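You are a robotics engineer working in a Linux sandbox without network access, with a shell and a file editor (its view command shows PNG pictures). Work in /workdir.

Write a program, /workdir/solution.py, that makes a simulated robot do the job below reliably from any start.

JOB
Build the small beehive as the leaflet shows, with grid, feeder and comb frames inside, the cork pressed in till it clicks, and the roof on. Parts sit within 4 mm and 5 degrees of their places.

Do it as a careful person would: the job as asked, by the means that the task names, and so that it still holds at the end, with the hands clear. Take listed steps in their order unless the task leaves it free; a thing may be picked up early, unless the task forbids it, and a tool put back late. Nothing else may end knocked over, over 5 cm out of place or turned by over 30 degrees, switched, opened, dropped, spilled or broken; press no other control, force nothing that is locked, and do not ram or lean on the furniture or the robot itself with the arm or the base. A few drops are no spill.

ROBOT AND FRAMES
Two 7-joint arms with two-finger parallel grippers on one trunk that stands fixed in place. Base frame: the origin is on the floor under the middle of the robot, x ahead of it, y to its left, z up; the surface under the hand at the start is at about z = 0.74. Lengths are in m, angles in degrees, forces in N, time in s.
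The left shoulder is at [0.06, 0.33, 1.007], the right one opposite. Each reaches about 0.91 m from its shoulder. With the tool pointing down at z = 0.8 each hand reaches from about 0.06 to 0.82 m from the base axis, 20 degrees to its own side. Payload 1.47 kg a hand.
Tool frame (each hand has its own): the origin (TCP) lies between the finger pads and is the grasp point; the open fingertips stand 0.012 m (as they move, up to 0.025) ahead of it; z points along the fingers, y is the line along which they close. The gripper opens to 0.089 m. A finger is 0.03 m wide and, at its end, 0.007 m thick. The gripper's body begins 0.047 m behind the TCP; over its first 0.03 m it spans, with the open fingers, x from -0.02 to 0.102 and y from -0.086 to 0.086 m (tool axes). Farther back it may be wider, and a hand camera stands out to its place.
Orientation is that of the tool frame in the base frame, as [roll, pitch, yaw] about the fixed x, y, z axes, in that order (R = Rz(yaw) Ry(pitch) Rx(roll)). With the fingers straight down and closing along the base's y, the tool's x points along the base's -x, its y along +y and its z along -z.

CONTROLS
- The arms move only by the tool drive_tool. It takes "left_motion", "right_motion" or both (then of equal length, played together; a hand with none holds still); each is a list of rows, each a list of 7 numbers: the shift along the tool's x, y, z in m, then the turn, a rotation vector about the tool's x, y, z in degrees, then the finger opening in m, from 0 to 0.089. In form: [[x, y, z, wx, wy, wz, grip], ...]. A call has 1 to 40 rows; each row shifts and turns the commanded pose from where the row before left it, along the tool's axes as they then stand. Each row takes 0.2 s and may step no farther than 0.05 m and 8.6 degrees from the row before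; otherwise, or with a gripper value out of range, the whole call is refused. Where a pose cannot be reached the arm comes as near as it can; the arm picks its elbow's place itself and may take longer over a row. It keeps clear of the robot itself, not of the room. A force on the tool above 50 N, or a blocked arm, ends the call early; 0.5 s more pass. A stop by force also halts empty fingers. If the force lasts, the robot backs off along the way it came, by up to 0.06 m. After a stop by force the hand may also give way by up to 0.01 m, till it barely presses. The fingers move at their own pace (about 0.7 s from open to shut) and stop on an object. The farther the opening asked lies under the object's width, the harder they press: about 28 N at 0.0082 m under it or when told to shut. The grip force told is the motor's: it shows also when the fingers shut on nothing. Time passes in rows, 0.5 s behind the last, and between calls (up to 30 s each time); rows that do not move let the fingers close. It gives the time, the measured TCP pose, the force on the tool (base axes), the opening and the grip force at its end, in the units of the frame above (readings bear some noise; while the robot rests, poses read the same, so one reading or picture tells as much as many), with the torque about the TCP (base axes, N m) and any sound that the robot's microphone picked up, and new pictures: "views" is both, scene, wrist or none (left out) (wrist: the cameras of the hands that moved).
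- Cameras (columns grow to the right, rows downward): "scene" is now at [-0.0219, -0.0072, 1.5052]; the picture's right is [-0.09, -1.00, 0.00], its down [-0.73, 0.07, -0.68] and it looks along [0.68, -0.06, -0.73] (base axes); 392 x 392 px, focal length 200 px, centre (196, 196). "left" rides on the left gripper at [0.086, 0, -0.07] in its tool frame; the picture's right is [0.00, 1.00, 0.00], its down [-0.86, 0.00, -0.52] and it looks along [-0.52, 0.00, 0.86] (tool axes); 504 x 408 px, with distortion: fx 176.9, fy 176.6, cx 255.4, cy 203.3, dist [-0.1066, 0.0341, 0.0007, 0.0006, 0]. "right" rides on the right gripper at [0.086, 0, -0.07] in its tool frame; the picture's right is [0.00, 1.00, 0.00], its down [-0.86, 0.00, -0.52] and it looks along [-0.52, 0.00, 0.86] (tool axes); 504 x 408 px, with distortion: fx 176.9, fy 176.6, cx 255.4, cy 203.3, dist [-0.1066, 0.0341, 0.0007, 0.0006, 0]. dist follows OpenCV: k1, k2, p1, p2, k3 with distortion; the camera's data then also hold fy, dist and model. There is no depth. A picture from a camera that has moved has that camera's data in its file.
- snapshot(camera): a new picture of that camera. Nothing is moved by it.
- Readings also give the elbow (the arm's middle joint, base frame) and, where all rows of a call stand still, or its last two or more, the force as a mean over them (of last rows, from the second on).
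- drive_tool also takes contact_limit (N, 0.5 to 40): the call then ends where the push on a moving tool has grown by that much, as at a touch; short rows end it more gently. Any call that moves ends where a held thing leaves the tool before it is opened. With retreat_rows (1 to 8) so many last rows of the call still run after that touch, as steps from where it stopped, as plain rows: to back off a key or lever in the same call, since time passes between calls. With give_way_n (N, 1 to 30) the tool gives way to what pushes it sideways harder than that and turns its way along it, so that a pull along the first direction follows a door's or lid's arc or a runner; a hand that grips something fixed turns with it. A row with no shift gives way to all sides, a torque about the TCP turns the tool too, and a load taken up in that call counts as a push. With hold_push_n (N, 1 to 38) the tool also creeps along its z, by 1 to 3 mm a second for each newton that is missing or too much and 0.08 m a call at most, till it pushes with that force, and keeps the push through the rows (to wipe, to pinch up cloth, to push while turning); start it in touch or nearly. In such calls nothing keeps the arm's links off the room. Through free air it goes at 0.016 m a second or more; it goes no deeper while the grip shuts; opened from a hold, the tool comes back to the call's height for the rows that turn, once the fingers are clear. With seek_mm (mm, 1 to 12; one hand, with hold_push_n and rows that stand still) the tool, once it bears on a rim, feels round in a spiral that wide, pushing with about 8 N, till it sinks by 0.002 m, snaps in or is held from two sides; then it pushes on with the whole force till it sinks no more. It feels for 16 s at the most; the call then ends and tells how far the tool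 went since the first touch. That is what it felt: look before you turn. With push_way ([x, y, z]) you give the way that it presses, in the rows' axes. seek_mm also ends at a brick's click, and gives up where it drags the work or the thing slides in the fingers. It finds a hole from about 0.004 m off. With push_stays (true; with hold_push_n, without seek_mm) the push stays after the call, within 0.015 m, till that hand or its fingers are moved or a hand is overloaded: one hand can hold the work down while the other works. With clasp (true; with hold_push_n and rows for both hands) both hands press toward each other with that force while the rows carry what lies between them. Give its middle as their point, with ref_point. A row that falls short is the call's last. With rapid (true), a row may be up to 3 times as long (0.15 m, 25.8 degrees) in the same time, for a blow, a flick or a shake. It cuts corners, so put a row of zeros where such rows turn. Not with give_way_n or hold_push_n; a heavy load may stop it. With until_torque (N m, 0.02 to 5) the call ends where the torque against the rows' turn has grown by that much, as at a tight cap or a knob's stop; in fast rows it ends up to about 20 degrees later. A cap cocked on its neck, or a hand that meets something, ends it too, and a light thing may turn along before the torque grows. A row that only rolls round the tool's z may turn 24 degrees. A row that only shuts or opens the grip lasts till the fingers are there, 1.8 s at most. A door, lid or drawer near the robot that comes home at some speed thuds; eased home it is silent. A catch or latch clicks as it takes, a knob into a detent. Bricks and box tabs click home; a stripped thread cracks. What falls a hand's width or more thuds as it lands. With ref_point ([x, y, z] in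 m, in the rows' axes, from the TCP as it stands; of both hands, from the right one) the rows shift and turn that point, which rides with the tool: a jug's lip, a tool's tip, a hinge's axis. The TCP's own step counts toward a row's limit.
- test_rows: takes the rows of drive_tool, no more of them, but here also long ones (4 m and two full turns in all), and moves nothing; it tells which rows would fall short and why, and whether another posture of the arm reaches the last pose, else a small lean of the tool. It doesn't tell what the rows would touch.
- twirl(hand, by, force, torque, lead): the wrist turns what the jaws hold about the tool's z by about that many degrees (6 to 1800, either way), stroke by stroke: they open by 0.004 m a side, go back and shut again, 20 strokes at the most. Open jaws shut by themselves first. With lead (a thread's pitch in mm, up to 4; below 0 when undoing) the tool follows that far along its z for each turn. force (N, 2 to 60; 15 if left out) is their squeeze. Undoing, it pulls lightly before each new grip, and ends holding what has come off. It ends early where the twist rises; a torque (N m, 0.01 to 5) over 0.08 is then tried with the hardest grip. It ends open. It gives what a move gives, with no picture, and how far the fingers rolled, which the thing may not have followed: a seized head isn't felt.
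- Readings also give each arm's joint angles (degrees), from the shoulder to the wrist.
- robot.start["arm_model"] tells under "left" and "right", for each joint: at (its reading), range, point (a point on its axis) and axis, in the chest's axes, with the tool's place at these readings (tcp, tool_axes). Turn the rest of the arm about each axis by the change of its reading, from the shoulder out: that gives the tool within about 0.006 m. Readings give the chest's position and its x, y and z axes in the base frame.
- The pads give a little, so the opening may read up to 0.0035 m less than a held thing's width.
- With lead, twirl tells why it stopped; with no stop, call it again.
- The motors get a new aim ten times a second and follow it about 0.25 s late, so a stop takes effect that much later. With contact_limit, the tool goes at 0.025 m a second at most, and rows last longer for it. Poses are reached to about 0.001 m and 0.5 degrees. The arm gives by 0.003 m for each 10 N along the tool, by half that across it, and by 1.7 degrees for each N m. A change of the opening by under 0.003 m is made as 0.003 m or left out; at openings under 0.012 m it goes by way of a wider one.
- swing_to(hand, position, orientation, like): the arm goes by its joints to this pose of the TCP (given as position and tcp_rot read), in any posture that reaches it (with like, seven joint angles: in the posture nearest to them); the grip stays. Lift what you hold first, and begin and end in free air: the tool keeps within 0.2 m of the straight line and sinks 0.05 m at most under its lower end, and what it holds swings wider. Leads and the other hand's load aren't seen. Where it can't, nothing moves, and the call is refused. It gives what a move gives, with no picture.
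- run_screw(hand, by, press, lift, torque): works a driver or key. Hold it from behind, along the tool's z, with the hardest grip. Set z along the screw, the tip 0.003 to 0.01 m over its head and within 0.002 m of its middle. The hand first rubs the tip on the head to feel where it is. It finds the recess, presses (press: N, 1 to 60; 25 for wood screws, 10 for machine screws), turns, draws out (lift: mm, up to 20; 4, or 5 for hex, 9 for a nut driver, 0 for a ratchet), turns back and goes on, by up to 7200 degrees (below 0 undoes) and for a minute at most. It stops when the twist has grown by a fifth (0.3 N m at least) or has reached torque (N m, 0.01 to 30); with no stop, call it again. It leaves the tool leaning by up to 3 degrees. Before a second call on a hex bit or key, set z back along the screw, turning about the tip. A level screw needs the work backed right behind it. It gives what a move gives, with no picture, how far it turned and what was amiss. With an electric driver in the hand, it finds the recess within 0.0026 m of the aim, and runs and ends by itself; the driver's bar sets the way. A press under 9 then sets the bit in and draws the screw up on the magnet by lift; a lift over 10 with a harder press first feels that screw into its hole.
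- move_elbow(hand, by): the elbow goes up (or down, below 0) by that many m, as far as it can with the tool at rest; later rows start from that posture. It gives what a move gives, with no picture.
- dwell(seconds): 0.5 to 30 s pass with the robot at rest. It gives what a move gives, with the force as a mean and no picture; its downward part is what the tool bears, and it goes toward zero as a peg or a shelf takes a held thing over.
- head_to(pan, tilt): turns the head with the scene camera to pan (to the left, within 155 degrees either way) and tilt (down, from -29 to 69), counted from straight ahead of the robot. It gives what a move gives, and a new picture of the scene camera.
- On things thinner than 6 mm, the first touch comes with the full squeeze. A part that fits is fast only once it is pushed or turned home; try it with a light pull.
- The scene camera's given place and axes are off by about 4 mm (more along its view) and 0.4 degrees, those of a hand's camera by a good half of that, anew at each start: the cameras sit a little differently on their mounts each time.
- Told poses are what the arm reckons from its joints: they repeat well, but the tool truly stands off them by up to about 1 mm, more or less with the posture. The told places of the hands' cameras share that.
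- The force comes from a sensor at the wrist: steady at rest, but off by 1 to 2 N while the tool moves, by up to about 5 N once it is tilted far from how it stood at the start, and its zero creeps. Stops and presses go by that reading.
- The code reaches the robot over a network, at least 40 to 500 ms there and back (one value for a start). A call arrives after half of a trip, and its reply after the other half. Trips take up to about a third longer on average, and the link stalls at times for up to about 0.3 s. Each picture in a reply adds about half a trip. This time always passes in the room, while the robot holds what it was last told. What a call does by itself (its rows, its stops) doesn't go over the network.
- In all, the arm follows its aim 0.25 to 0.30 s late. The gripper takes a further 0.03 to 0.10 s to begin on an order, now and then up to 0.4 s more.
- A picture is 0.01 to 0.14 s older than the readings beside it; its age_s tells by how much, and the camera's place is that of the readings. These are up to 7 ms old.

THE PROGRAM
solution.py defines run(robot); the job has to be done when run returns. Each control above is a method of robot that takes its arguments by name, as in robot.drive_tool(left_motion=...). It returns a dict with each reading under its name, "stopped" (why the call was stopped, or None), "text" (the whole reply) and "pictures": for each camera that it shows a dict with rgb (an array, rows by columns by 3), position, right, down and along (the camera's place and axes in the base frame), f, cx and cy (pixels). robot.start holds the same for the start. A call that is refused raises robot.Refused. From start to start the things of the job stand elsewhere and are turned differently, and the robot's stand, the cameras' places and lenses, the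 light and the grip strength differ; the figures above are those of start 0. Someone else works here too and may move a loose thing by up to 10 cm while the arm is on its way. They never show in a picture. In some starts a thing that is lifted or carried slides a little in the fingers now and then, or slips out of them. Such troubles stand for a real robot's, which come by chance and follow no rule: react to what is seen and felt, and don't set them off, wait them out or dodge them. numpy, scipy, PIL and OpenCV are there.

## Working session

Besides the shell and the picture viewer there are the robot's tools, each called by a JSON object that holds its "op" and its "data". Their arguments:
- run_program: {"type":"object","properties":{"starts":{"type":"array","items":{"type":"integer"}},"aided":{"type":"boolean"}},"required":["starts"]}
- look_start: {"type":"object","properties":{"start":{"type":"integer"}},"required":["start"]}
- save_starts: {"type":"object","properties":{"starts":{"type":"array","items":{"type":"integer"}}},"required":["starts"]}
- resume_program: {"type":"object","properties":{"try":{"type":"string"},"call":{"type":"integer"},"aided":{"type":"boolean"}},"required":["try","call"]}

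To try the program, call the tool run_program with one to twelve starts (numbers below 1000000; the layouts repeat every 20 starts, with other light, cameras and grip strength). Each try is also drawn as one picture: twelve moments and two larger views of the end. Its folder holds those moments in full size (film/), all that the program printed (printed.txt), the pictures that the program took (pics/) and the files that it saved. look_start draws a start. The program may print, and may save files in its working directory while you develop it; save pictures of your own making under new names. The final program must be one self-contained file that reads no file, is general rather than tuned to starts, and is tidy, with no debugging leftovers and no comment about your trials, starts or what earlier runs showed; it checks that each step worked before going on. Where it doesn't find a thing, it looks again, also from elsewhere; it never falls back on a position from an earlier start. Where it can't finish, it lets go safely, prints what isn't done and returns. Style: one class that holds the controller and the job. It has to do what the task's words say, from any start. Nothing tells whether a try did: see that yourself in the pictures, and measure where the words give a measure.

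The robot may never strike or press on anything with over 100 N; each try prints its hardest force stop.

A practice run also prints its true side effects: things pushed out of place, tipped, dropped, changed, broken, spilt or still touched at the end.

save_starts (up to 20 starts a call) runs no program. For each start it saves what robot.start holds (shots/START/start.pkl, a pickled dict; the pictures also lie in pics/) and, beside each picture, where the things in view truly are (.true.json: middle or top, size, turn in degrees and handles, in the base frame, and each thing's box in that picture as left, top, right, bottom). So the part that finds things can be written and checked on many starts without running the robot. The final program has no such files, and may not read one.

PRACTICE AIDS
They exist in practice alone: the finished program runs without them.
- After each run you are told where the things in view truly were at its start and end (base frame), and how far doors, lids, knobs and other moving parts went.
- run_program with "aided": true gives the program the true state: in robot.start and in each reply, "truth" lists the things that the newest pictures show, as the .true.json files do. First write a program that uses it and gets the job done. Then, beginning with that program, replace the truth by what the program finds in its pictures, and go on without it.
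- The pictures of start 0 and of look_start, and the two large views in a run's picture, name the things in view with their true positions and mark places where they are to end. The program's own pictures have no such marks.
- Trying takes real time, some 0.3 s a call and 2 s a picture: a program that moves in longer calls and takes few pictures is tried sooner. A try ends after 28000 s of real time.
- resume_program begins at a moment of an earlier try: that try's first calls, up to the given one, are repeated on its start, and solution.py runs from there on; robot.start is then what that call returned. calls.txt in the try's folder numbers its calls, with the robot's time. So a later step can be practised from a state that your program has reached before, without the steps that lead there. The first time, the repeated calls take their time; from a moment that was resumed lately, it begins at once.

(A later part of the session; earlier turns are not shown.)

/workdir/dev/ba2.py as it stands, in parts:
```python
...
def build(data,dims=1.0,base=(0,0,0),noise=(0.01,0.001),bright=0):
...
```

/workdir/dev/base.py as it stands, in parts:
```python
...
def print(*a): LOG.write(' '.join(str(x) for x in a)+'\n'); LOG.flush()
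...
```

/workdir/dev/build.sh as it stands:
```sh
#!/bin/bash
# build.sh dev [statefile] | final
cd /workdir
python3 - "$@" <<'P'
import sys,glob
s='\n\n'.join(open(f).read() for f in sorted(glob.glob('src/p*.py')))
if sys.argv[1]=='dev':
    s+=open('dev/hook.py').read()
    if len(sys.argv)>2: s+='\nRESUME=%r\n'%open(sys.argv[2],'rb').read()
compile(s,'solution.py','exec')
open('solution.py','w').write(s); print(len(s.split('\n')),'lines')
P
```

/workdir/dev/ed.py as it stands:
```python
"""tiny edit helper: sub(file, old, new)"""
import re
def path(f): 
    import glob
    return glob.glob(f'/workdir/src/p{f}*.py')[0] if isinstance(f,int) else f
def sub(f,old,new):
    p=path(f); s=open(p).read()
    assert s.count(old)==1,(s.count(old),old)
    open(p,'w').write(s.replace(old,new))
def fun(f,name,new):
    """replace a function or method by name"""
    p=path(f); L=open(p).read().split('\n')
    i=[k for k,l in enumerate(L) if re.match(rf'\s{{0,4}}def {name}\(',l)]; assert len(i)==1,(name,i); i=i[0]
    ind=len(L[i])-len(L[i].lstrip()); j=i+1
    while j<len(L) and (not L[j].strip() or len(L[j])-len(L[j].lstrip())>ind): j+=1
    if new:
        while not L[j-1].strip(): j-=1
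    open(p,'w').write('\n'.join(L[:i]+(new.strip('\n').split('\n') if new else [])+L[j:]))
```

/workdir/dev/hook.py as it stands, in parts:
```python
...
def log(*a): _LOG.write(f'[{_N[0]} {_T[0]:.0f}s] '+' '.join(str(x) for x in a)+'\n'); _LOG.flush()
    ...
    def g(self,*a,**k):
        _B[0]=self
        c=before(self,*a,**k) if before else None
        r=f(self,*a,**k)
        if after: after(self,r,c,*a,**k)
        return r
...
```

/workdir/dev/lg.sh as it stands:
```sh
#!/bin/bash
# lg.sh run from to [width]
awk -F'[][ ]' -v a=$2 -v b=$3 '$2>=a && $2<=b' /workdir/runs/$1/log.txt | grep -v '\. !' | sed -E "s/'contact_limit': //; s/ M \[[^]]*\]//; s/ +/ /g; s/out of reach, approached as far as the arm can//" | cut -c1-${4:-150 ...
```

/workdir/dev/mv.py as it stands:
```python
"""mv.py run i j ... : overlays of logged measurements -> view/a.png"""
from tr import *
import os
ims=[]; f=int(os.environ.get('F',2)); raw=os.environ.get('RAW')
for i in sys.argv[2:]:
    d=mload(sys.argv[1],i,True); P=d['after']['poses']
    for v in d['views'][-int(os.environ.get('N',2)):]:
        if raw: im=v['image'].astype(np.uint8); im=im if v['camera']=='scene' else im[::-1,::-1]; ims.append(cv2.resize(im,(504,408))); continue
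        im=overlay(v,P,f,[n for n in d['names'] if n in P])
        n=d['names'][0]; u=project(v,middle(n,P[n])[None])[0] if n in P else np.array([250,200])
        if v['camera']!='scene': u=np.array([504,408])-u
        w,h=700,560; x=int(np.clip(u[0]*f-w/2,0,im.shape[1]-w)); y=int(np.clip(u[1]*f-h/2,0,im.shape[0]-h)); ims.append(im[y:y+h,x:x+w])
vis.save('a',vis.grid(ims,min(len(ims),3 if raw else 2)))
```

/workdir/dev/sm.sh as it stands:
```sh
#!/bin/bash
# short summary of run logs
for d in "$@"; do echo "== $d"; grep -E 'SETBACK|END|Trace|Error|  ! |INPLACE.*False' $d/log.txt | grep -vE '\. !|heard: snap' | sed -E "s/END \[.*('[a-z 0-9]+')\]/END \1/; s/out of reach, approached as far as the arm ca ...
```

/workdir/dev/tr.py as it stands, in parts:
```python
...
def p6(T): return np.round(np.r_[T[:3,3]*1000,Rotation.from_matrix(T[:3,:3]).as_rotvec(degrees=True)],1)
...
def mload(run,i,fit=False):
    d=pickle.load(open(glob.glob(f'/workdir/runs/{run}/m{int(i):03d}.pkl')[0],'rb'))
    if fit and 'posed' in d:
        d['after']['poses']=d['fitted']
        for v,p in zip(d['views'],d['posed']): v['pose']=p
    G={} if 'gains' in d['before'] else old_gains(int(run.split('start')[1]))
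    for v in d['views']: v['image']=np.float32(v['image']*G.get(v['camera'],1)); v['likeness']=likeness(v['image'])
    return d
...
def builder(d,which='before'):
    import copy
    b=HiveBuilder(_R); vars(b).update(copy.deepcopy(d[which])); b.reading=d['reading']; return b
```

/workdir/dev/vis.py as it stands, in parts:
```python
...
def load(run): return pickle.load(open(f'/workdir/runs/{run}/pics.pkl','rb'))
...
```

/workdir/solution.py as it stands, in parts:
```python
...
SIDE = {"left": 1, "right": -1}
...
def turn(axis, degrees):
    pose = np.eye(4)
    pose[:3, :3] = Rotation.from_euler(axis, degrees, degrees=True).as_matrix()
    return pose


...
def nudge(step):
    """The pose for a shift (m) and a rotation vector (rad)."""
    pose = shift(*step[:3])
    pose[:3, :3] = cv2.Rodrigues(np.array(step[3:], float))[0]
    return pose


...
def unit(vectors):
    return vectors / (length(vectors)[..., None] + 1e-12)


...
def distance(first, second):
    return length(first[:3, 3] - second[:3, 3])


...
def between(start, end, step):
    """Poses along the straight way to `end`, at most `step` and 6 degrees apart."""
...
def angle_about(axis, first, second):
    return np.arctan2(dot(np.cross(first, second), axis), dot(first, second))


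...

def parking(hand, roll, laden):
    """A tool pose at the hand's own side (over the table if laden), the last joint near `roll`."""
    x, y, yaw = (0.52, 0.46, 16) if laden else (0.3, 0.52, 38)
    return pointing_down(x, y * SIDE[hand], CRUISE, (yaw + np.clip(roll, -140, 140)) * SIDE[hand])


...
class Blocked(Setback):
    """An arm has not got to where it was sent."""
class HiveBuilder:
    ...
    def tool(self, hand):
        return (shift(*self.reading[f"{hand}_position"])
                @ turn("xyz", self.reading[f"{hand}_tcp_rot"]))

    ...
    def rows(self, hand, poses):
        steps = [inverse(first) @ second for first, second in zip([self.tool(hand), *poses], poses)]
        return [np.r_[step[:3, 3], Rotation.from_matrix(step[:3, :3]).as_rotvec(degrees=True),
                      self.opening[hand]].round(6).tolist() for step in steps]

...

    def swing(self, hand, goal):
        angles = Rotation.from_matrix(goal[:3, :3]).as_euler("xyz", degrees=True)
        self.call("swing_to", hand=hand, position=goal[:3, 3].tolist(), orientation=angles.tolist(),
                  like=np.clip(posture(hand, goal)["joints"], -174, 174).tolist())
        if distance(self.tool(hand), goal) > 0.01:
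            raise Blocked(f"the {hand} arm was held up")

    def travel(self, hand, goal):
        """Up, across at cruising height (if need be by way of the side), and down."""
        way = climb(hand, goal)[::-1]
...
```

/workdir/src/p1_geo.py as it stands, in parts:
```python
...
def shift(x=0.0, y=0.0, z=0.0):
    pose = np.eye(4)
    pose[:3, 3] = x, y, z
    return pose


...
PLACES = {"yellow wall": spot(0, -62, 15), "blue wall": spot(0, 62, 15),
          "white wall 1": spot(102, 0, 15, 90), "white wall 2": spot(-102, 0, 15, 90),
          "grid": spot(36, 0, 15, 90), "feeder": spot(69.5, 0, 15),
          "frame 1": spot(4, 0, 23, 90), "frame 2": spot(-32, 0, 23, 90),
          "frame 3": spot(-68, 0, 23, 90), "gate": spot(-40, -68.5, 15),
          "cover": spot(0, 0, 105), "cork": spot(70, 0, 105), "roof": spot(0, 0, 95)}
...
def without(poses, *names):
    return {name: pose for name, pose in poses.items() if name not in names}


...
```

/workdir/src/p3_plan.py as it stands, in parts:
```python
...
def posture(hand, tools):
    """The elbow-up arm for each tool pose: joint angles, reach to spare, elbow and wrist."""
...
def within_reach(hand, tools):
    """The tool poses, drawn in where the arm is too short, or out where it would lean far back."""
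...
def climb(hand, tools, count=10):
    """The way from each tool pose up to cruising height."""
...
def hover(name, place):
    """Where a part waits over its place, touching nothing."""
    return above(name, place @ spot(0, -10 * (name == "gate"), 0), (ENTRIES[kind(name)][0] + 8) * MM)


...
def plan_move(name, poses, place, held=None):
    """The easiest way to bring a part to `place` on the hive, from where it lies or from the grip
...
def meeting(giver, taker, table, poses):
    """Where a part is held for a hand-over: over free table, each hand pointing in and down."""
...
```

{"op": "run_program", "data": {"starts": [2,11,12,0,3,5], "aided": true}}

```text
start 2: the program ran to its end; ended at 942 s after 358 calls; force stops 0; side effects: none; picture: runs/015_start2/film.png
truly, at the start (base frame, m): hive floor middle [0.715, -0.077, 0.807], turned -94.0 degrees; yellow hive wall middle [0.725, 0.187, 0.8], turned -94.0 degrees; blue hive wall middle [0.788, 0.183, 0.8], turned -94.0 degrees; white hive wall middle [0.664, 0.306, 0.8], turned -94.0 degrees; white hive wall middle [0.654, 0.158, 0.8], turned -94.0 degrees; red queen grid middle [0.598, 0.311, 0.799], turned -94.0 degrees; comb frame middle [0.588, 0.163, 0.796], turned -94.0 degrees; comb frame middle [0.532, 0.315, 0.796], turned -94.0 degrees; comb frame middle [0.522, 0.168, 0.796], turned -94.0 degrees; green entrance gate middle [0.47, 0.222, 0.745], turned -4.0 degrees; bee feeder middle [0.528, -0.117, 0.782], turned 140.0 degrees; inner cover middle [0.508, -0.421, 0.753], turned -91.0 degrees; hive roof middle [0.701, -0.409, 0.775], turned -102.0 degrees; cork middle [0.469, -0.261, 0.752], turned 20.0 degrees
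truly, at the end (base frame, m): hive floor middle [0.675, -0.079, 0.807], turned -94.0 degrees; yellow hive wall middle [0.627, -0.076, 0.8], turned -94.0 degrees; blue hive wall middle [0.749, -0.085, 0.8], turned -94.0 degrees; white hive wall middle [0.632, 0.288, 0.8], turned -90.0 degrees; white hive wall middle [0.682, -0.182, 0.8], turned 176.0 degrees; red queen grid middle [0.567, 0.304, 0.799], turned -90.0 degrees; comb frame middle [0.566, 0.156, 0.796], turned -91.0 degrees; comb frame middle [0.501, 0.304, 0.796], turned -90.0 degrees; comb frame middle [0.5, 0.156, 0.796], turned -91.0 degrees; green entrance gate middle [0.444, 0.22, 0.745], turned 1.0 degrees; bee feeder middle [0.528, -0.117, 0.782], turned 140.0 degrees; inner cover middle [0.508, -0.421, 0.753], turned -91.0 degrees; hive roof middle [0.701, -0.409, 0.775], turned -102.0 degrees; cork middle [0.469, -0.261, 0.752], turned 20.0 degrees
Setback: the white wall 2 has left the fingers.
Setback: there is no way to fetch the white wall 2.
Setback: there is no way to fetch the white wall 2.
Setback: there is no way to fetch the white wall 2.
Setback: there is no way to fetch the white wall 2.
Setback: there is no way to fetch the white wall 2.
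Stopped: the white wall 2 could not be built in. Not done: white wall 2, grid, feeder, frame 1, frame 2, frame 3, gate, cover, cork, roof.

start 11: the program ran to its end; ended at 127 s after 51 calls; force stops 0; side effects: none; picture: runs/015_start11/film.png
truly, at the start (base frame, m): hive floor middle [0.647, -0.112, 0.807], turned 84.0 degrees; yellow hive wall middle [0.632, 0.176, 0.8], turned -84.0 degrees; blue hive wall middle [0.695, 0.183, 0.8], turned -84.0 degrees; white hive wall middle [0.551, 0.282, 0.8], turned -84.0 degrees; white hive wall middle [0.567, 0.134, 0.8], turned -84.0 degrees; red queen grid middle [0.485, 0.275, 0.799], turned -84.0 degrees; comb frame middle [0.501, 0.127, 0.796], turned -84.0 degrees; comb frame middle [0.419, 0.267, 0.796], turned -84.0 degrees; comb frame middle [0.435, 0.12, 0.796], turned -84.0 degrees; green entrance gate middle [0.729, 0.061, 0.754], turned -69.0 degrees; bee feeder middle [0.473, -0.071, 0.782], turned 13.0 degrees; inner cover middle [0.439, -0.434, 0.753], turned -90.0 degrees; hive roof middle [0.735, -0.462, 0.775], turned 22.0 degrees; cork middle [0.499, -0.177, 0.752], turned 110.0 degrees; panel board middle [0.559, 0.208, 0.771], turned -84.0 degrees
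truly, at the end (base frame, m): hive floor middle [0.647, -0.112, 0.807], turned 84.0 degrees; yellow hive wall middle [0.62, 0.461, 0.785], turned -84.0 degrees; blue hive wall middle [0.695, 0.183, 0.8], turned -84.0 degrees; white hive wall middle [0.551, 0.282, 0.8], turned -84.0 degrees; white hive wall middle [0.567, 0.134, 0.8], turned -84.0 degrees; red queen grid middle [0.485, 0.275, 0.799], turned -84.0 degrees; comb frame middle [0.501, 0.127, 0.796], turned -84.0 degrees; comb frame middle [0.419, 0.267, 0.796], turned -84.0 degrees; comb frame middle [0.435, 0.12, 0.796], turned -84.0 degrees; green entrance gate middle [0.729, 0.061, 0.754], turned -69.0 degrees; bee feeder middle [0.473, -0.071, 0.782], turned 13.0 degrees; inner cover middle [0.439, -0.434, 0.753], turned -90.0 degrees; hive roof middle [0.735, -0.462, 0.775], turned 22.0 degrees; cork middle [0.499, -0.177, 0.752], turned 110.0 degrees
Setback: swing_to was refused: it found no way there; nothing moved.
Stopped: swing_to was refused: it found no way there; nothing moved. Not done: yellow wall, blue wall, white wall 1, white wall 2, grid, feeder, frame 1, frame 2, frame 3, gate, cover, cork, roof.

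start 12: the program ran to its end; ended at 1337 s after 564 calls; force stops 0; side effects: none; picture: runs/015_start12/film.png
truly, at the start (base frame, m): hive floor middle [0.639, -0.125, 0.807], turned 162.0 degrees; yellow hive wall middle [0.653, 0.219, 0.8], turned -80.0 degrees; blue hive wall middle [0.716, 0.23, 0.8], turned -80.0 degrees; white hive wall middle [0.565, 0.318, 0.8], turned -80.0 degrees; white hive wall middle [0.592, 0.173, 0.8], turned -80.0 degrees; red queen grid middle [0.5, 0.306, 0.799], turned -80.0 degrees; comb frame middle [0.527, 0.161, 0.796], turned -80.0 degrees; comb frame middle [0.435, 0.294, 0.796], turned -80.0 degrees; comb frame middle [0.462, 0.149, 0.796], turned -80.0 degrees; green entrance gate middle [0.653, 0.436, 0.745], turned 74.0 degrees; bee feeder middle [0.444, -0.027, 0.782], turned 16.0 degrees; inner cover middle [0.446, -0.424, 0.753], turned -87.0 degrees; hive roof middle [0.681, -0.462, 0.775], turned 171.0 degrees; cork middle [0.431, -0.181, 0.752], turned 28.0 degrees; panel board middle [0.578, 0.246, 0.771], turned -80.0 degrees
truly, at the end (base frame, m): hive floor middle [0.598, -0.125, 0.807], turned 161.0 degrees; yellow hive wall middle [0.613, -0.08, 0.8], turned 161.0 degrees; blue hive wall middle [0.575, -0.196, 0.8], turned 161.0 degrees; white hive wall middle [0.498, -0.106, 0.8], turned -109.0 degrees; green entrance gate middle [0.657, -0.078, 0.788], turned 161.0 degrees; hive roof middle [0.593, -0.141, 0.87], turned 161.0 degrees
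Setback: the left hand was held up.
Setback: swing_to was refused: it found no way there; nothing moved.
Setback: swing_to was refused: it found no way there; nothing moved.
The hive is built.

start 0: the program ran to its end; ended at 526 s after 239 calls; force stops 0; side effects: none; picture: runs/015_start0/film.png
truly, at the start (base frame, m): hive floor middle [0.59, -0.112, 0.807], turned 76.0 degrees; yellow hive wall middle [0.601, 0.184, 0.8], turned -100.0 degrees; blue hive wall middle [0.663, 0.173, 0.8], turned -100.0 degrees; white hive wall middle [0.552, 0.308, 0.8], turned -100.0 degrees; white hive wall middle [0.527, 0.162, 0.8], turned -100.0 degrees; red queen grid middle [0.487, 0.319, 0.799], turned -100.0 degrees; comb frame middle [0.462, 0.173, 0.796], turned -100.0 degrees; comb frame middle [0.422, 0.33, 0.796], turned -100.0 degrees; comb frame middle [0.397, 0.184, 0.796], turned -100.0 degrees; green entrance gate middle [0.732, 0.336, 0.754], turned -83.0 degrees; bee feeder middle [0.392, -0.117, 0.782], turned -176.0 degrees; inner cover middle [0.4, -0.442, 0.753], turned -92.0 degrees; hive roof middle [0.613, -0.436, 0.775], turned -85.0 degrees; cork middle [0.409, -0.238, 0.752], turned 71.0 degrees; panel board middle [0.54, 0.235, 0.771], turned -100.0 degrees
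truly, at the end (base frame, m): hive floor middle [0.59, -0.113, 0.807], turned 76.0 degrees; yellow hive wall middle [0.637, -0.123, 0.8], turned 76.0 degrees; blue hive wall middle [0.518, -0.095, 0.8], turned 76.0 degrees; white hive wall middle [0.617, 0.457, 0.785], turned -124.0 degrees; white hive wall middle [0.6, -0.01, 0.8], turned 166.0 degrees; red queen grid middle [0.487, 0.319, 0.799], turned -100.0 degrees; comb frame middle [0.462, 0.173, 0.796], turned -100.0 degrees; comb frame middle [0.422, 0.33, 0.796], turned -100.0 degrees; comb frame middle [0.397, 0.184, 0.796], turned -100.0 degrees; green entrance gate middle [0.732, 0.336, 0.754], turned -83.0 degrees; bee feeder middle [0.392, -0.117, 0.782], turned -176.0 degrees; inner cover middle [0.4, -0.442, 0.753], turned -92.0 degrees; hive roof middle [0.613, -0.436, 0.775], turned -85.0 degrees; cork middle [0.409, -0.238, 0.752], turned 71.0 degrees
Setback: swing_to was refused: it found no way there; nothing moved.
Setback: swing_to was refused: it found no way there; nothing moved.
Setback: swing_to was refused: it found no way there; nothing moved.
Setback: swing_to was refused: it found no way there; nothing moved.
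Setback: swing_to was refused: it found no way there; nothing moved.
Setback: swing_to was refused: it found no way there; nothing moved.
Stopped: the white wall 2 could not be built in. Not done: white wall 2, grid, feeder, frame 1, frame 2, frame 3, gate, cover, cork, roof.

start 3: the program ran to its end; ended at 760 s after 363 calls; force stops 0; side effects: none; picture: runs/015_start3/film.png
truly, at the start (base frame, m): hive floor middle [0.5, -0.196, 0.807], turned -89.0 degrees; yellow hive wall middle [0.561, 0.059, 0.8], turned -89.0 degrees; blue hive wall middle [0.624, 0.06, 0.8], turned -89.0 degrees; white hive wall middle [0.49, 0.172, 0.8], turned -89.0 degrees; white hive wall middle [0.492, 0.024, 0.8], turned -89.0 degrees; red queen grid middle [0.424, 0.171, 0.799], turned -89.0 degrees; comb frame middle [0.426, 0.023, 0.796], turned -89.0 degrees; comb frame middle [0.358, 0.17, 0.796], turned -89.0 degrees; comb frame middle [0.36, 0.022, 0.796], turned -89.0 degrees; green entrance gate middle [0.664, 0.2, 0.75], turned 163.0 degrees; bee feeder middle [0.329, -0.247, 0.782], turned -67.0 degrees; inner cover middle [0.324, -0.519, 0.753], turned -92.0 degrees; hive roof middle [0.56, -0.49, 0.775], turned -112.0 degrees; cork middle [0.638, -0.262, 0.752], turned 176.0 degrees; panel board middle [0.491, 0.098, 0.771], turned -89.0 degrees
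truly, at the end (base frame, m): hive floor middle [0.5, -0.196, 0.807], turned -88.0 degrees; yellow hive wall middle [0.452, -0.197, 0.8], turned -88.0 degrees; blue hive wall middle [0.575, -0.194, 0.8], turned -88.0 degrees; white hive wall middle [0.512, -0.094, 0.8], turned 2.0 degrees; white hive wall middle [0.518, -0.298, 0.8], turned -178.0 degrees; red queen grid middle [0.516, -0.23, 0.799], turned -178.0 degrees; comb frame middle [0.515, -0.199, 0.804], turned -178.0 degrees; comb frame middle [0.513, -0.127, 0.804], turned -178.0 degrees; comb frame middle [0.515, -0.164, 0.804], turned -178.0 degrees; green entrance gate middle [0.382, 0.339, 0.752], turned -153.0 degrees; bee feeder middle [0.518, -0.266, 0.797], turned -88.0 degrees; inner cover middle [0.324, -0.519, 0.753], turned -92.0 degrees; hive roof middle [0.56, -0.49, 0.775], turned -112.0 degrees
Setback: the gate has left the fingers.
Setback: swing_to was refused: it found no way there; nothing moved.
Stopped: swing_to was refused: it found no way there; nothing moved. Not done: gate, cover, cork, roof.

start 5: the program ran to its end; ended at 1271 s after 553 calls; force stops 0; side effects: none; picture: runs/015_start5/film.png
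truly, at the start (base frame, m): hive floor middle [0.524, -0.207, 0.807], turned -74.0 degrees; yellow hive wall middle [0.53, 0.088, 0.8], turned -92.0 degrees; blue hive wall middle [0.594, 0.086, 0.8], turned -92.0 degrees; white hive wall middle [0.465, 0.204, 0.8], turned -92.0 degrees; white hive wall middle [0.46, 0.056, 0.8], turned -92.0 degrees; red queen grid middle [0.399, 0.206, 0.799], turned -92.0 degrees; comb frame middle [0.394, 0.058, 0.796], turned -92.0 degrees; comb frame middle [0.333, 0.209, 0.796], turned -92.0 degrees; comb frame middle [0.328, 0.061, 0.796], turned -92.0 degrees; green entrance gate middle [0.583, 0.328, 0.754], turned -71.0 degrees; bee feeder middle [0.33, -0.097, 0.782], turned -82.0 degrees; inner cover middle [0.35, -0.552, 0.753], turned -80.0 degrees; hive roof middle [0.584, -0.528, 0.775], turned 84.0 degrees; cork middle [0.333, -0.306, 0.752], turned -129.0 degrees; panel board middle [0.463, 0.13, 0.771], turned -92.0 degrees
truly, at the end (base frame, m): hive floor middle [0.527, -0.205, 0.807], turned -76.0 degrees; yellow hive wall middle [0.48, -0.217, 0.8], turned -76.0 degrees; blue hive wall middle [0.599, -0.188, 0.8], turned -76.0 degrees; white hive wall middle [0.517, -0.103, 0.8], turned 14.0 degrees; white hive wall middle [0.567, -0.3, 0.8], turned -166.0 degrees; red queen grid middle [0.55, -0.235, 0.799], turned -167.0 degrees; comb frame middle [0.543, -0.207, 0.804], turned -166.0 degrees; comb frame middle [0.525, -0.137, 0.804], turned -166.0 degrees; comb frame middle [0.534, -0.171, 0.804], turned -166.0 degrees; green entrance gate middle [0.349, -0.203, 0.745], turned 67.0 degrees; bee feeder middle [0.559, -0.269, 0.797], turned -76.0 degrees; inner cover middle [0.35, -0.552, 0.753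], turned -80.0 degrees; hive roof middle [0.584, -0.528, 0.775], turned 84.0 degrees; cork middle [0.333, -0.306, 0.752], turned -129.0 degrees
Setback: the gate or the hive is not where it should be.
Setback: the gate or the hive is not where it should be.
Setback: the gate or the hive is not where it should be.
Setback: the gate or the hive is not where it should be.
Setback: the gate has shifted too far in the fingers.
Setback: the gate or the hive is not where it should be.
Stopped: the gate could not be built in. Not done: gate, cover, cork, roof.
```

```bash
cd /workdir; N=9 dev/sm.sh runs/015_*; cd dev; ./lg.sh 015_start11 40 50 170
```

```text
== runs/015_start0
[129 282s] SETBACK swing_to was refused: it found no way there; nothing moved
[132 290s] SETBACK swing_to was refused: it found no way there; nothing moved
[147 317s] SETBACK swing_to was refused: it found no way there; nothing moved
[149 326s] SETBACK swing_to was refused: it found no way there; nothing moved
[164 355s] SETBACK swing_to was refused: it found no way there; nothing moved
[166 364s] SETBACK swing_to was refused: it found no way there; nothing moved
[181 392s] SETBACK swing_to was refused: it found no way there; nothing moved
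[183 401s] SETBACK swing_to was refused: it found no way there; nothing moved
[198 429s] SETBACK swing_to was refused: it found no way there; nothing moved

== runs/015_start11
[39 106s] SETBACK swing_to was refused: it found no way there; nothing moved
[40 106s] SETBACK swing_to was refused: it found no way there; nothing moved
[41 106s] SETBACK swing_to was refused: it found no way there; nothing moved
[42 108s]   ! left hand : row 2 (row 2: the arm is stretched; short by 0.004 m and 0.0 degrees) []
[43 108s] SETBACK swing_to was refused: it found no way there; nothing moved
[51 126s] END [] cpu 34

== runs/015_start12
[364 857s] SETBACK the left hand was held up
[393 926s] INPLACE gate False (184.0 -495.4 -13.4 51.9 -50.6 -79.2) truth [ 150.3 -487.5  -43.5] yaw 1 tilt 66
[419 994s] SETBACK swing_to was refused: it found no way there; nothing moved
[481 1135s] SETBACK swing_to was refused: it found no way there; nothing moved
[484 1146s] SETBACK swing_to was refused: it found no way there; nothing moved
[499 1177s] SETBACK swing_to was refused: it found no way there; nothing moved
[501 1186s] SETBACK swing_to was refused: it found no way there; nothing moved
[516 1217s] SETBACK swing_to was refused: it found no way there; nothing moved
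[564 1337s] END 'roof' cpu 137

== runs/015_start2
[199 460s]   ! heard: thud / stopped in row 10 (left hand): the held thing left the tool
[199 460s] SETBACK the white wall 2 has left the fingers
[228 521s] INPLACE white wall 2 False (-86.1 259.9 89.5 -131.6 122.2 -0.1) truth [-85.1 260.8  -0.1] yaw 4 tilt 0
[228 521s] INPLACE white wall 2 False (86.1 -259.9 89.5 -122.5 -131.9 0.7) truth [  85.1 -260.8   -0.1] yaw 4 tilt 0
[228 521s] SETBACK there is no way to fetch the white wall 2
[254 605s] INPLACE white wall 2 False (-86.2 259.7 89.9 -131.5 121.8 0.1) truth [-85.1 260.8  -0.1] yaw 4 tilt 0
[254 605s] INPLACE white wall 2 False (86.2 -259.7 89.9 122.3 132.0 -1.2) truth [  85.1 -260.8   -0.1] yaw 4 tilt 0
[254 605s] SETBACK there is no way to fetch the white wall 2
[280 690s] INPLACE white wall 2 False (-86.4 259.6 90.1 -131.5 121.9 -0.0) truth [-85.2 260.8  -0.1] yaw 4 tilt 0

== runs/015_start3
[311 637s]   ! heard: thud, thud / stopped in row 10 (left hand): the held thing left the tool
[311 637s] SETBACK the gate has left the fingers
[340 698s] INPLACE gate False (-476.2 226.5 -12.8 -79.5 50.7 -48.8) truth [-445.7  252.   -36. ] yaw 25 tilt 90
[351 738s] SETBACK swing_to was refused: it found no way there; nothing moved
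[352 738s] SETBACK swing_to was refused: it found no way there; nothing moved
[353 738s] SETBACK swing_to was refused: it found no way there; nothing moved
[354 740s]   ! left hand : row 2 (row 2: the arm is stretched; short by 0.004 m and 0.0 degrees) []
[355 740s] SETBACK swing_to was refused: it found no way there; nothing moved
[363 760s] END 'frame 3' cpu 99

== runs/015_start5
[338 746s] SETBACK the gate or the hive is not where it should be
[374 831s] SETBACK the gate or the hive is not where it should be
[404 908s] SETBACK the gate or the hive is not where it should be
[434 984s] SETBACK the gate or the hive is not where it should be
[459 1052s] SETBACK the gate has shifted too far in the fingers
[527 1197s] SETBACK the gate or the hive is not where it should be
[545 1244s] SETBACK the gate could not be built in
[553 1270s] END 'frame 3' cpu 129
gate:7 
[40 106s] REFUSED swing_to it found no way there; nothing moved
[40 106s] SETBACK swing_to was refused: it found no way there; nothing moved
[41 106s] REFUSED swing_to it found no way there; nothing moved
[41 106s] SETBACK swing_to was refused: it found no way there; nothing moved
[42 108s] . drive l 4 [0.6322, 0.1643, 1.0694] F [0.5, 0.4, -1.7] w 0.0081
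[42 108s] ! left hand : row 2 (row 2: the arm is stretched; short by 0.004 m and 0.0 degrees) []
[43 108s] REFUSED swing_to it found no way there; nothing moved
[43 108s] SETBACK swing_to was refused: it found no way there; nothing moved
[44 110s] . swing l 0 [0.6211, 0.4571, 1.0597] F [0.3, -0.1, -0.4] w 0.0081
[45 113s] . drive l 10 [0.6206, 0.4562, 0.8389] F [0.3, 0.0, -0.8] w 0.0081
[46 115s] . drive l 10 {5} [0.6213, 0.4566, 0.8182] F [0.3, -0.4, 0.2] w 0.0081
[47 116s] . drive l 1 [0.6213, 0.4566, 0.8182] F [0.3, -0.2, -0.3] w 0.0161
[48 118s] . drive l 7 [0.6213, 0.4564, 0.8678] F [0.7, 0.1, -0.2] w 0.0161
[49 120s] . drive l 10 [0.6221, 0.4552, 1.059] F [0.9, -0.4, -0.9] w 0.0161
[50 122s] . drive l 1 [0.6216, 0.4552, 1.0599] F [0.5, -0.1, -0.3] w 0.0889
```

```bash
cd /workdir/dev && export OMP_NUM_THREADS=1 OPENBLAS_NUM_THREADS=1 && ./lg.sh 015_start11 37 39 170;  ./lg.sh 015_start0 127 132 170; ./lg.sh 015_start3 349 351 190; ./lg.sh 015_start12 417 422 170 | head -12; ./lg.sh 015_start12 479 485 170; cat > q10.py <<'E'
from tr import *
import re
for run,call in (('015_start11',39),('015_start0',129),('015_start3',351),('015_start12',481)):
    L=[l for l in open(f'../runs/{run}/log.txt') if int(l[1:].split()[0])<call]
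    i=re.findall(r' m(\d+) ',''.join(L))[-1]; d=mload(run,i); b=builder(d,'after'); n=d['names'][0]
    p=plan_move(n,b.poses,PLACES[list(PLACES)[len(b.built)]]); g=p.grips[0]; h=g.hand
    print(run,n,b.reading[h+'_joint angles'])
    if len(p.grips)==1: goal=within_reach(h,shift(z=.02)@b.poses['hive']@hover(n,p.place)@g.pose)
    else: goal=meeting(*p.grips,b.table,without(b.poses,n))@g.pose
    for t in climb(h,goal)[[0,-1]]: a=posture(h,t); print('   ',p6(t),a['joints'].round(),a['spare'].round(3))
E
python3 q10.py; python3 -c "
import pickle;d=pickle.load(open('/workdir/shots/0/start.pkl','rb'));a=d['arm_model']['left'];print([j['range'] for j in a['joints']] if 'joints' in a else a)"
```

```text
[37 104s] . drive l 1 {15} [0.6322, 0.1699, 0.8477] F [0.3, 0.0, -1.0] w 0.0081
[38 106s] . drive l 10 [0.6324, 0.1701, 1.0597] F [0.4, 0.3, -0.9] w 0.0081
[38 106s] plan yellow wall 5.9 left w8 lean0 (3.4 -0.0 77.9 -173.9 0.0 46.6) right w8 lean0 (-46.8 0.0 78.5 0.0 165.0 0.0)
[39 106s] REFUSED swing_to it found no way there; nothing moved
[39 106s] SETBACK swing_to was refused: it found no way there; nothing moved
[127 280s] . drive l 1 {15} [0.5513, 0.31, 0.8489] F [0.4, 0.1, -1.1] w 0.008
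[128 282s] . drive l 10 [0.5513, 0.3094, 1.0597] F [0.7, -0.1, -1.7] w 0.008
[128 282s] plan white wall 2 0.7 left w8 lean0 (-1.8 0.0 78.5 0.0 165.0 0.0)
[129 282s] REFUSED swing_to it found no way there; nothing moved
[129 282s] SETBACK swing_to was refused: it found no way there; nothing moved
[130 287s] . swing l 0 [0.5197, 0.4602, 1.0599] F [0.3, -0.3, -0.8] w 0.008
[131 290s] . swing l 0 [0.5197, 0.4605, 1.0601] F [0.5, -0.2, -1.0] w 0.008
[132 290s] REFUSED swing_to it found no way there; nothing moved
[132 290s] SETBACK swing_to was refused: it found no way there; nothing moved
[349 735s] . drive l 1 {15} [0.6868, 0.2677, 0.7897] F [0.4, -0.6, -0.5] w 0.0179
[350 738s] . drive l 10 [0.6307, 0.2835, 1.0601] F [0.6, -0.4, -0.4] w 0.0179
[350 738s] plan gate 4.0 left w18 lean0 (-0.0 -34.6 66.0 -90.7 -90.7 -52.4)
[351 738s] REFUSED swing_to it found no way there; nothing moved
[351 738s] SETBACK swing_to was refused: it found no way there; nothing moved
[417 990s] . drive l 1 [0.4408, 0.0613, 1.1424] F [0.4, 0.2, 1.8] w 0.0889
[418 994s] . swing l 0 [0.2996, 0.5201, 1.0602] F [0.1, 0.1, 0.2] w 0.0889
[418 994s] plan gate 0.9 right w18 lean0 (-0.0 -22.0 77.0 -127.3 127.3 0.0)
[419 994s] REFUSED swing_to it found no way there; nothing moved
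[419 994s] SETBACK swing_to was refused: it found no way there; nothing moved
[420 1000s] . swing r 0 [0.52, -0.4606, 1.0594] F [0.1, -0.4, -0.3] w 0.0179
[421 1005s] . swing r 0 [0.52, -0.4603, 1.0598] F [-0.3, -0.4, -0.2] w 0.0179
[422 1010s] . swing r 0 [0.6342, -0.0658, 1.0604] F [-0.6, -0.5, -0.3] w 0.0179
[479 1132s] . drive l 1 {15} [0.4262, -0.1839, 0.794] F [-0.8, 0.2, -0.6] w 0.0289
[480 1135s] . drive l 10 [0.4262, -0.1843, 1.0596] F [-0.6, 0.1, -1.0] w 0.0289
[480 1135s] plan cork 0.6 left w29 lean0 (-5.9 0.0 39.0 0.0 165.0 0.0)
[481 1135s] REFUSED swing_to it found no way there; nothing moved
[481 1135s] SETBACK swing_to was refused: it found no way there; nothing moved
[482 1142s] . swing l 0 [0.5191, 0.4597, 1.0602] F [-0.2, 0.2, 0.2] w 0.0289
[483 1146s] . swing l 0 [0.52, 0.46, 1.0603] F [-0.2, 0.0, 0.3] w 0.0289
[484 1146s] REFUSED swing_to it found no way there; nothing moved
[484 1146s] SETBACK swing_to was refused: it found no way there; nothing moved
015_start11 yellow wall [25.6, 45.9, 2.9, 66.5, -26.6, 86.2, -49.5]
    [ 520.    20.  1050.   114.9  114.9  -22.9] [ 26.   6.  -0. 101.  22.  65. 109.] 0.143
    [ 520.    20.  1060.   114.9  114.9  -22.9] [ 26.   6.  -0.  99.  22.  66. 109.] 0.138
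015_start0 white wall 2 [-3.4, 12.9, -1.5, 115.7, 17.8, 56.6, 64.9]
    [ 547.6 -208.8  981.5   19.8  163.9   -2.6] [  51.   47.   -0.   49.   -9.   72. -141.] 0.017
    [ 535.2 -193.6 1060.    19.8  163.9   -2.6] [  51.   46.   -0.   39.   -9.   83. -143.] 0.006
015_start3 gate [15.6, 67.7, 1.6, 37.1, -23.6, 96.7, -44.4]
    [ 397.5 -158.   886.4   -1.7  116.     1.1] [ 73.  26.  -0. 114. -82.  61. -49.] 0.191
    [ 397.5 -158.  1060.    -1.7  116.     1.1] [ 74.  10.  -0. 109. -71.  66. -71.] 0.172
015_start12 cork [59.3, 35.3, 0.5, 93.2, -19.5, 48.1, -96.5]
    [ 533.2 -115.4  920.2  103.9 -139.5    6.9] [ 41.  35.  -0.  76.   7.  65. -68.] 0.068
    [ 533.2 -115.4 1060.   103.9 -139.5    6.9] [ 41.  38.  -0.  49.   7.  90. -66.] 0.017
{'at': [36.75, -24.13, -15.75, 122.78, -6.45, 80.53, -156.75], 'range': [[-175.0, 175.0], [-116.0, 118.0], [-175.0, 175.0], [-3.0, 181.0], [-175.0, 175.0], [-95.0, 178.0], [-175.0, 175.0]], 'point': [[0.06, 0.33, 0.0], [0.06, 0.33, 0.0], [-0.036, 0.4017, 0.2674], [0.0095, 0.3855, 0.2881], [0.3347, 0.2544, 0.3081], [0.3347, 0.2544, 0.3081], [0.4045, 0.2242, 0.2112]], 'axis': [[0.0, 0.0, -1.0], [0.5984, 0.8012, 0.0], [0.3276, -0.2447, -0.9126], [0.3774, 0.9194, -0.111], [-0.9056, 0.3915, 0.1633], [0.3968, 0.9179, -0.0002], [-0.001, 0.0006, 1.0]], 'slides': [False, False, False, False, False, False, False], 'tcp': [0.4047, 0.2241, 0.0614], 'tool_axes': [[-1.0, 0.0023, -0.001], [0.0023, 1.0, -0.0006], [0.001, -0.0006, -1.0]]}
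```

```bash
cd /workdir/dev && export OMP_NUM_THREADS=1 OPENBLAS_NUM_THREADS=1 && PYTHONPATH=. python3 - <<'E'
from ed import *
sub(3,'(0.52, 0.46, 16) if laden else (0.3, 0.52, 38)','(0.52, 0.46, 196) if laden else (0.3, 0.52, 218)')
sub(3,'''def parking(''','''def stages(hand, start, joints, goal):
    """Poses on the way to `goal`, between which the tool turns by well under half a turn."""
    change = posture(hand, goal)["joints"] - joints
    shares = np.linspace(0, 1, int(np.abs(change[[0, 4, 6]]).sum() / 150) + 2)[1:-1]
    axis = unit(np.cross(start[:3, 2], goal[:3, 2]))
    swivel = axis @ start[:3, :3] * angle_about(axis, start[:3, 2], goal[:3, 2])
    for share in shares:
        pose = within_reach(hand, shift(*share * (goal - start)[:3, 3]) @ start
                            @ nudge([0, 0, 0, *share * swivel]))
        roll = joints[6] + share * change[6]
        yield pose @ turn("z", SIDE[hand] * (posture(hand, pose)["joints"][6] - roll))
    yield goal


def parking(''')
fun(4,'swing','''
    def swing(self, hand, goal):
        for pose in stages(hand, self.tool(hand), self.reading[f"{hand}_joint angles"], goal):
            angles = Rotation.from_matrix(pose[:3, :3]).as_euler("xyz", degrees=True)
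            self.call("swing_to", hand=hand, position=pose[:3, 3].tolist(), orientation=angles.tolist(),
                      like=np.clip(posture(hand, pose)["joints"], -174, 174).tolist())
            if distance(self.tool(hand), pose) > 0.01:
                raise Blocked(f"the {hand} arm was held up")
''')
E
cat > exp.sh <<'E'
#!/bin/bash
# exp.sh script.py [state]: dev build whose run() is the script's experiment(b)
cd /workdir; dev/build.sh dev $2; cat dev/$1 >> solution.py; echo 'HiveBuilder.run=experiment' >> solution.py
E
chmod +x exp.sh; cat > y1.py <<'E'
def experiment(b):
    h='left'; b.opening[h]=0
    goal=nudge([.3975,-.158,1.06,*np.radians([-1.7,116,1.1])])
    way=between(b.tool(h),goal,0.05)
    b.call('test_rows',left_motion=b.rows(h,way)); print(b.reading['text'][:500])
    for k in (len(way)-1,len(way)//2,len(way)*3//4,len(way)-1):
        try: b.swing(h,way[k]); print(k,'ok',b.reading['left_joint angles'])
        except Blocked as e: print(k,e)
    b.call('test_rows',left_motion=b.rows(h,between(b.tool(h),shift(z=-.22)@goal,.03))); print(b.reading['text'][:500])
E
./exp.sh y1.py
```

```text
1599 lines
```

{"op": "resume_program", "data": {"try": "015_start3", "call": 350, "aided": true}}

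```text
start 3: the program ran to its end; ended at 745 s after 6 calls; force stops 0; side effects: hive gate is still touched; picture: runs/016_start3/film.png
truly, at the start (base frame, m): hive floor middle [0.5, -0.196, 0.807], turned -89.0 degrees; yellow hive wall middle [0.561, 0.059, 0.8], turned -89.0 degrees; blue hive wall middle [0.624, 0.06, 0.8], turned -89.0 degrees; white hive wall middle [0.49, 0.172, 0.8], turned -89.0 degrees; white hive wall middle [0.492, 0.024, 0.8], turned -89.0 degrees; red queen grid middle [0.424, 0.171, 0.799], turned -89.0 degrees; comb frame middle [0.426, 0.023, 0.796], turned -89.0 degrees; comb frame middle [0.358, 0.17, 0.796], turned -89.0 degrees; comb frame middle [0.36, 0.022, 0.796], turned -89.0 degrees; green entrance gate middle [0.664, 0.2, 0.75], turned 163.0 degrees; bee feeder middle [0.329, -0.247, 0.782], turned -67.0 degrees; inner cover middle [0.324, -0.519, 0.753], turned -92.0 degrees; hive roof middle [0.56, -0.49, 0.775], turned -112.0 degrees; cork middle [0.638, -0.262, 0.752], turned 176.0 degrees; panel board middle [0.491, 0.098, 0.771], turned -89.0 degrees
truly, at the end (base frame, m): hive floor middle [0.5, -0.196, 0.807], turned -88.0 degrees; yellow hive wall middle [0.452, -0.197, 0.8], turned -88.0 degrees; blue hive wall middle [0.575, -0.194, 0.8], turned -88.0 degrees; white hive wall middle [0.512, -0.094, 0.8], turned 2.0 degrees; white hive wall middle [0.518, -0.298, 0.8], turned -178.0 degrees; red queen grid middle [0.516, -0.23, 0.799], turned -178.0 degrees; comb frame middle [0.515, -0.199, 0.804], turned -178.0 degrees; comb frame middle [0.513, -0.127, 0.804], turned -178.0 degrees; comb frame middle [0.515, -0.164, 0.804], turned -178.0 degrees; green entrance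 gate middle [0.437, -0.158, 1.055], turned 92.0 degrees; bee feeder middle [0.518, -0.266, 0.797], turned -88.0 degrees; inner cover middle [0.324, -0.519, 0.753], turned -92.0 degrees; hive roof middle [0.56, -0.49, 0.775], turned -112.0 degrees; cork middle [0.638, -0.262, 0.752], turned 176.0 degrees; panel board middle [0.491, 0.098, 0.771], turned -89.0 degrees
every row is in reach
19 ok [70.4, 10.2, 3.4, 108.1, -72.8, 66.3, -68.7]
10 ok [52.7, 10.3, 0.5, 99.8, -49.5, 83.3, -56.9]
15 ok [59.7, 9.2, 7.6, 106.2, -63.0, 76.2, -61.9]
19 ok [71.4, 10.2, 2.3, 107.8, -72.3, 66.2, -69.3]
every row is in reach
```

```bash
cd /workdir/dev && export OMP_NUM_THREADS=1 OPENBLAS_NUM_THREADS=1 && python3 - <<'E'
from tr import *
import re
run='015_start3'
L=[l for l in open(f'../runs/{run}/log.txt') if int(l[1:].split()[0])<351]
i=re.findall(r' m(\d+) ',''.join(L))[-1]; d=mload(run,i); b=builder(d,'after')
g=nudge([0,-.0346,.066,*np.radians([-90.7,-90.7,-52.4])])
t=climb('left',b.poses['hive']@hover('gate',PLACES['gate'])@g)[-1]; print(p6(t),posture('left',t)['joints'].round())
E
grep -E "plan gate| m[0-9]+ .*gate|lower gate|seated gate|SETBACK|took gate" ../runs/015_start5/log.txt | cut -c1-175 | head -34
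```

```text
[ 397.4 -158.  1060.  -151.8   -2.2  -95. ] [ 74.  10.  -0. 109. -71.  66. 109.]
[28 64s]  find m1 gate True (584.3 326.4 753.7 38.9 -80.3 -12.7) 0.86
[298 660s]  plan gate 6.8 left w3 lean0 (27.5 0.0 28.0 -0.0 -90.0 -0.0) right w18 lean0 (-0.0 -24.6 76.8 -123.4 -123.4 -8.1)
[298 660s]  plan gate 6.8 left w3 lean0 (27.5 0.0 14.0 -0.0 -90.0 -0.0) right w18 lean0 (-0.0 -24.6 76.8 -123.4 -123.4 -8.1)
[298 660s]  plan gate 6.8 left w3 lean0 (27.5 0.0 28.0 -0.0 -90.0 -0.0) right w18 lean0 (-0.0 -24.6 76.8 -123.4 -123.4 -8.1)
[304 677s]  m47 l | gate 0.86 (-2.1 0.3 0.0 1.2 0.5 1.5) 
[307 682s]  m48 l | gate 0.93 (0.4 0.4 -0.4 0.1 -0.9 0.8) 
[309 686s]  took gate w 0.0029 force 24.7
[311 690s]  plan gate 5.5 left w3 lean0 (27.5 0.0 28.0 -0.0 -90.0 -0.0) right w18 lean0 (-0.0 -24.6 76.8 -123.4 -123.4 -8.1)
[316 704s]  m49 lr | gate 0.95 (-2.6 0.0 0.4 0.1 2.4 -0.0) 
[320 709s]  m50 lr | gate 0.96 (-0.3 0.1 -0.0 0.2 0.0 -0.0) 
[322 713s]  took gate w 0.0184 force 28.3
[326 724s]  plan gate 0.4 right w18 lean0 (-0.0 -24.6 76.8 -123.4 -123.4 -8.1)
[333 737s]  m51 rl | gate 0.93 (0.6 -0.4 1.5 -0.6 -0.4 -0.3) | hive 0.92 (0.0 0.1 0.0 0.0 0.0 0.0) 
[336 746s]  lower gate from (0.3 1.5 45.0 3.9 -0.3 0.0) to (-1.1 1.1 0.5 0.3 0.4 0.1) F [0.3, 0.2, 0.5]
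[338 746s]  m52 rl | gate 0.00 (0.0 0.0 -1.2 -0.1 -0.0 -0.1) | hive 0.94 (0.0 -0.1 0.0 0.0 0.0 -0.0) FAIL
[338 746s] SETBACK the gate or the hive is not where it should be
[356 793s]  plan gate 0.6 right w18 lean0 (0.1 -25.0 75.0 -122.6 -123.2 -8.3)
[363 815s]  m54 rl | gate 0.87 (-0.3 -0.4 -0.2 -0.4 0.1 0.5) | hive 0.91 (-1.1 -0.2 0.0 0.0 0.0 0.0) 
[366 823s]  lower gate from (-0.8 0.6 44.2 3.5 -0.1 0.1) to (0.3 3.0 35.7 3.9 -0.2 -0.3) F [-2.5, -0.3, 0.5]
[368 823s]  m55 rl | gate 0.90 (-0.1 0.5 -0.9 0.6 0.0 0.0) | hive 0.94 (0.3 1.2 0.0 0.0 0.0 -0.5) 
[368 823s]  seated gate False (0.5 1.8 34.8 4.5 -0.1 0.3) truth [ 1.3 -0.5 35. ] yaw 0 tilt 4
[372 831s]  lower gate from (-0.2 2.2 39.2 4.1 -0.3 -0.2) to (-0.1 0.9 -0.4 0.4 0.2 0.1) F [0.4, 0.1, 0.6]
[374 831s]  m56 rl | gate 0.00 (-0.0 0.1 -1.6 -0.1 0.0 0.0) | hive 0.96 (0.4 0.7 0.0 0.0 0.0 -0.2) FAIL
[374 831s] SETBACK the gate or the hive is not where it should be
[392 878s]  plan gate 0.4 right w18 lean0 (0.1 -24.8 76.2 -123.3 -122.8 -8.3)
[399 898s]  m58 rl | gate 0.90 (-0.0 -2.3 -0.8 -2.7 0.1 -0.1) | hive 0.92 (-0.8 -0.3 0.0 0.0 0.0 -0.0) 
[402 908s]  lower gate from (-0.4 1.8 44.1 4.0 0.3 0.1) to (0.5 1.3 -0.4 0.3 -0.3 -0.1) F [0.4, 0.1, 0.8]
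[404 908s]  m59 rl | gate 0.00 (0.0 0.0 -1.0 -0.1 -0.0 -0.1) | hive 0.94 (0.5 0.3 0.0 0.0 0.0 -0.0) FAIL
[404 908s] SETBACK the gate or the hive is not where it should be
[422 954s]  plan gate 0.5 right w18 lean0 (0.0 -26.1 75.9 -121.8 -121.5 -11.1)
[429 975s]  m61 rl | gate 0.89 (-0.0 -0.2 0.0 -0.3 0.1 -0.1) | hive 0.92 (-0.6 -0.5 0.0 0.0 0.0 -0.0) 
[432 984s]  lower gate from (0.1 0.9 43.0 3.6 0.2 -0.0) to (-0.4 2.5 -0.0 0.9 -0.0 -0.0) F [0.4, 0.3, 0.4]
[434 984s]  m62 rl | gate 0.00 (0.0 0.0 -1.2 -0.1 -0.0 -0.0) | hive 0.94 (0.4 0.7 0.0 0.0 0.0 -0.3) FAIL
[434 984s] SETBACK the gate or the hive is not where it should be
```

```bash
cd /workdir/dev && export OMP_NUM_THREADS=1 OPENBLAS_NUM_THREADS=1 && python3 mv.py 015_start5 52; ./lg.sh 015_start12 357 366 200; grep "plan gate" ../runs/015_start12/log.txt | cut -c1-170 | head -5
```

```text
[357 830s] . swing r 0 [0.2999, -0.52, 1.0597] F [-0.6, -0.1, 0.1] w 0.0889
[357 830s] find m51 hive True (603.6 -124.2 808.7 -0.2 -0.1 163.4) 0.84
[357 830s] find m51 rack True (579.1 244.9 771.5 0.0 0.0 -79.6) 0.80
[357 830s] find m51 leaflet True (895.7 -73.4 875.1 -24.1 23.1 -85.7) 0.95
[357 830s] find m51 cover True (445.8 -424.0 752.0 0.0 0.0 -87.3) 0.86
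[357 830s] find m51 cork True (431.4 -181.3 752.0 0.0 0.0 10.9) 0.85
[357 830s] find m51 roof True (680.5 -460.9 774.5 0.0 0.0 170.9) 0.78
[357 830s] find m51 gate True (653.5 434.1 746.0 55.8 42.6 65.0) 0.88
[357 830s] plan gate 10.0 left w44 lean3 (0.0 18.9 49.8 85.5 85.5 -57.1) right w18 lean0 (-0.0 -22.0 77.0 -127.3 127.3 0.0)
[357 830s] plan gate 7.2 left w44 lean0 (0.0 19.7 60.3 80.2 80.2 -61.5) right w18 lean0 (-0.0 -24.6 76.8 -123.4 -123.4 -8.1)
[358 846s] . swing l 0 [0.656, 0.4366, 1.0595] F [-0.2, 0.4, 0.6] w 0.0884
[359 849s] . drive l 10 [0.6559, 0.4361, 0.9002] F [-0.3, 0.1, 0.8] w 0.0884
[360 849s] m52 l | gate 1.00 (0.1 -0.7 0.1 -2.2 0.2 -0.2) 
[361 851s] . drive l 1 [0.6559, 0.4361, 0.9005] F [-0.1, 0.4, 0.5] w 0.0536
[362 854s] . drive l 8 [0.654, 0.4382, 0.8297] F [-0.1, 0.3, 0.3] w 0.0536
[363 854s] m53 l | gate 1.00 (0.1 2.6 0.4 5.2 -0.1 0.3) 
[364 857s] . drive l 3 {6} [0.6583, 0.4337, 0.7865] F [0.2, 0.4, 1.4] w 0.0536
[364 857s] SETBACK the left hand was held up
[365 860s] . drive l 10 [0.6557, 0.4341, 1.0603] F [0.0, 0.1, 0.9] w 0.0536
[366 862s] . drive l 1 [0.6557, 0.4341, 1.0601] F [0.0, 0.2, 0.5] w 0.0884
[314 726s]  plan gate inf
[314 726s]  plan gate 10.0 left w44 lean3 (0.0 18.9 49.8 85.5 85.5 -57.1) right w18 lean0 (-0.0 -22.0 77.0 -127.3 127.3 0.0)
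[314 726s]  plan gate inf
[314 726s]  plan gate 7.1 left w44 lean0 (0.0 19.7 60.3 80.2 80.2 -61.5) right w18 lean0 (-0.0 -24.6 76.8 -123.4 -123.4 -8.1)
[357 830s]  plan gate 10.0 left w44 lean3 (0.0 18.9 49.8 85.5 85.5 -57.1) right w18 lean0 (-0.0 -22.0 77.0 -127.3 127.3 0.0)
```

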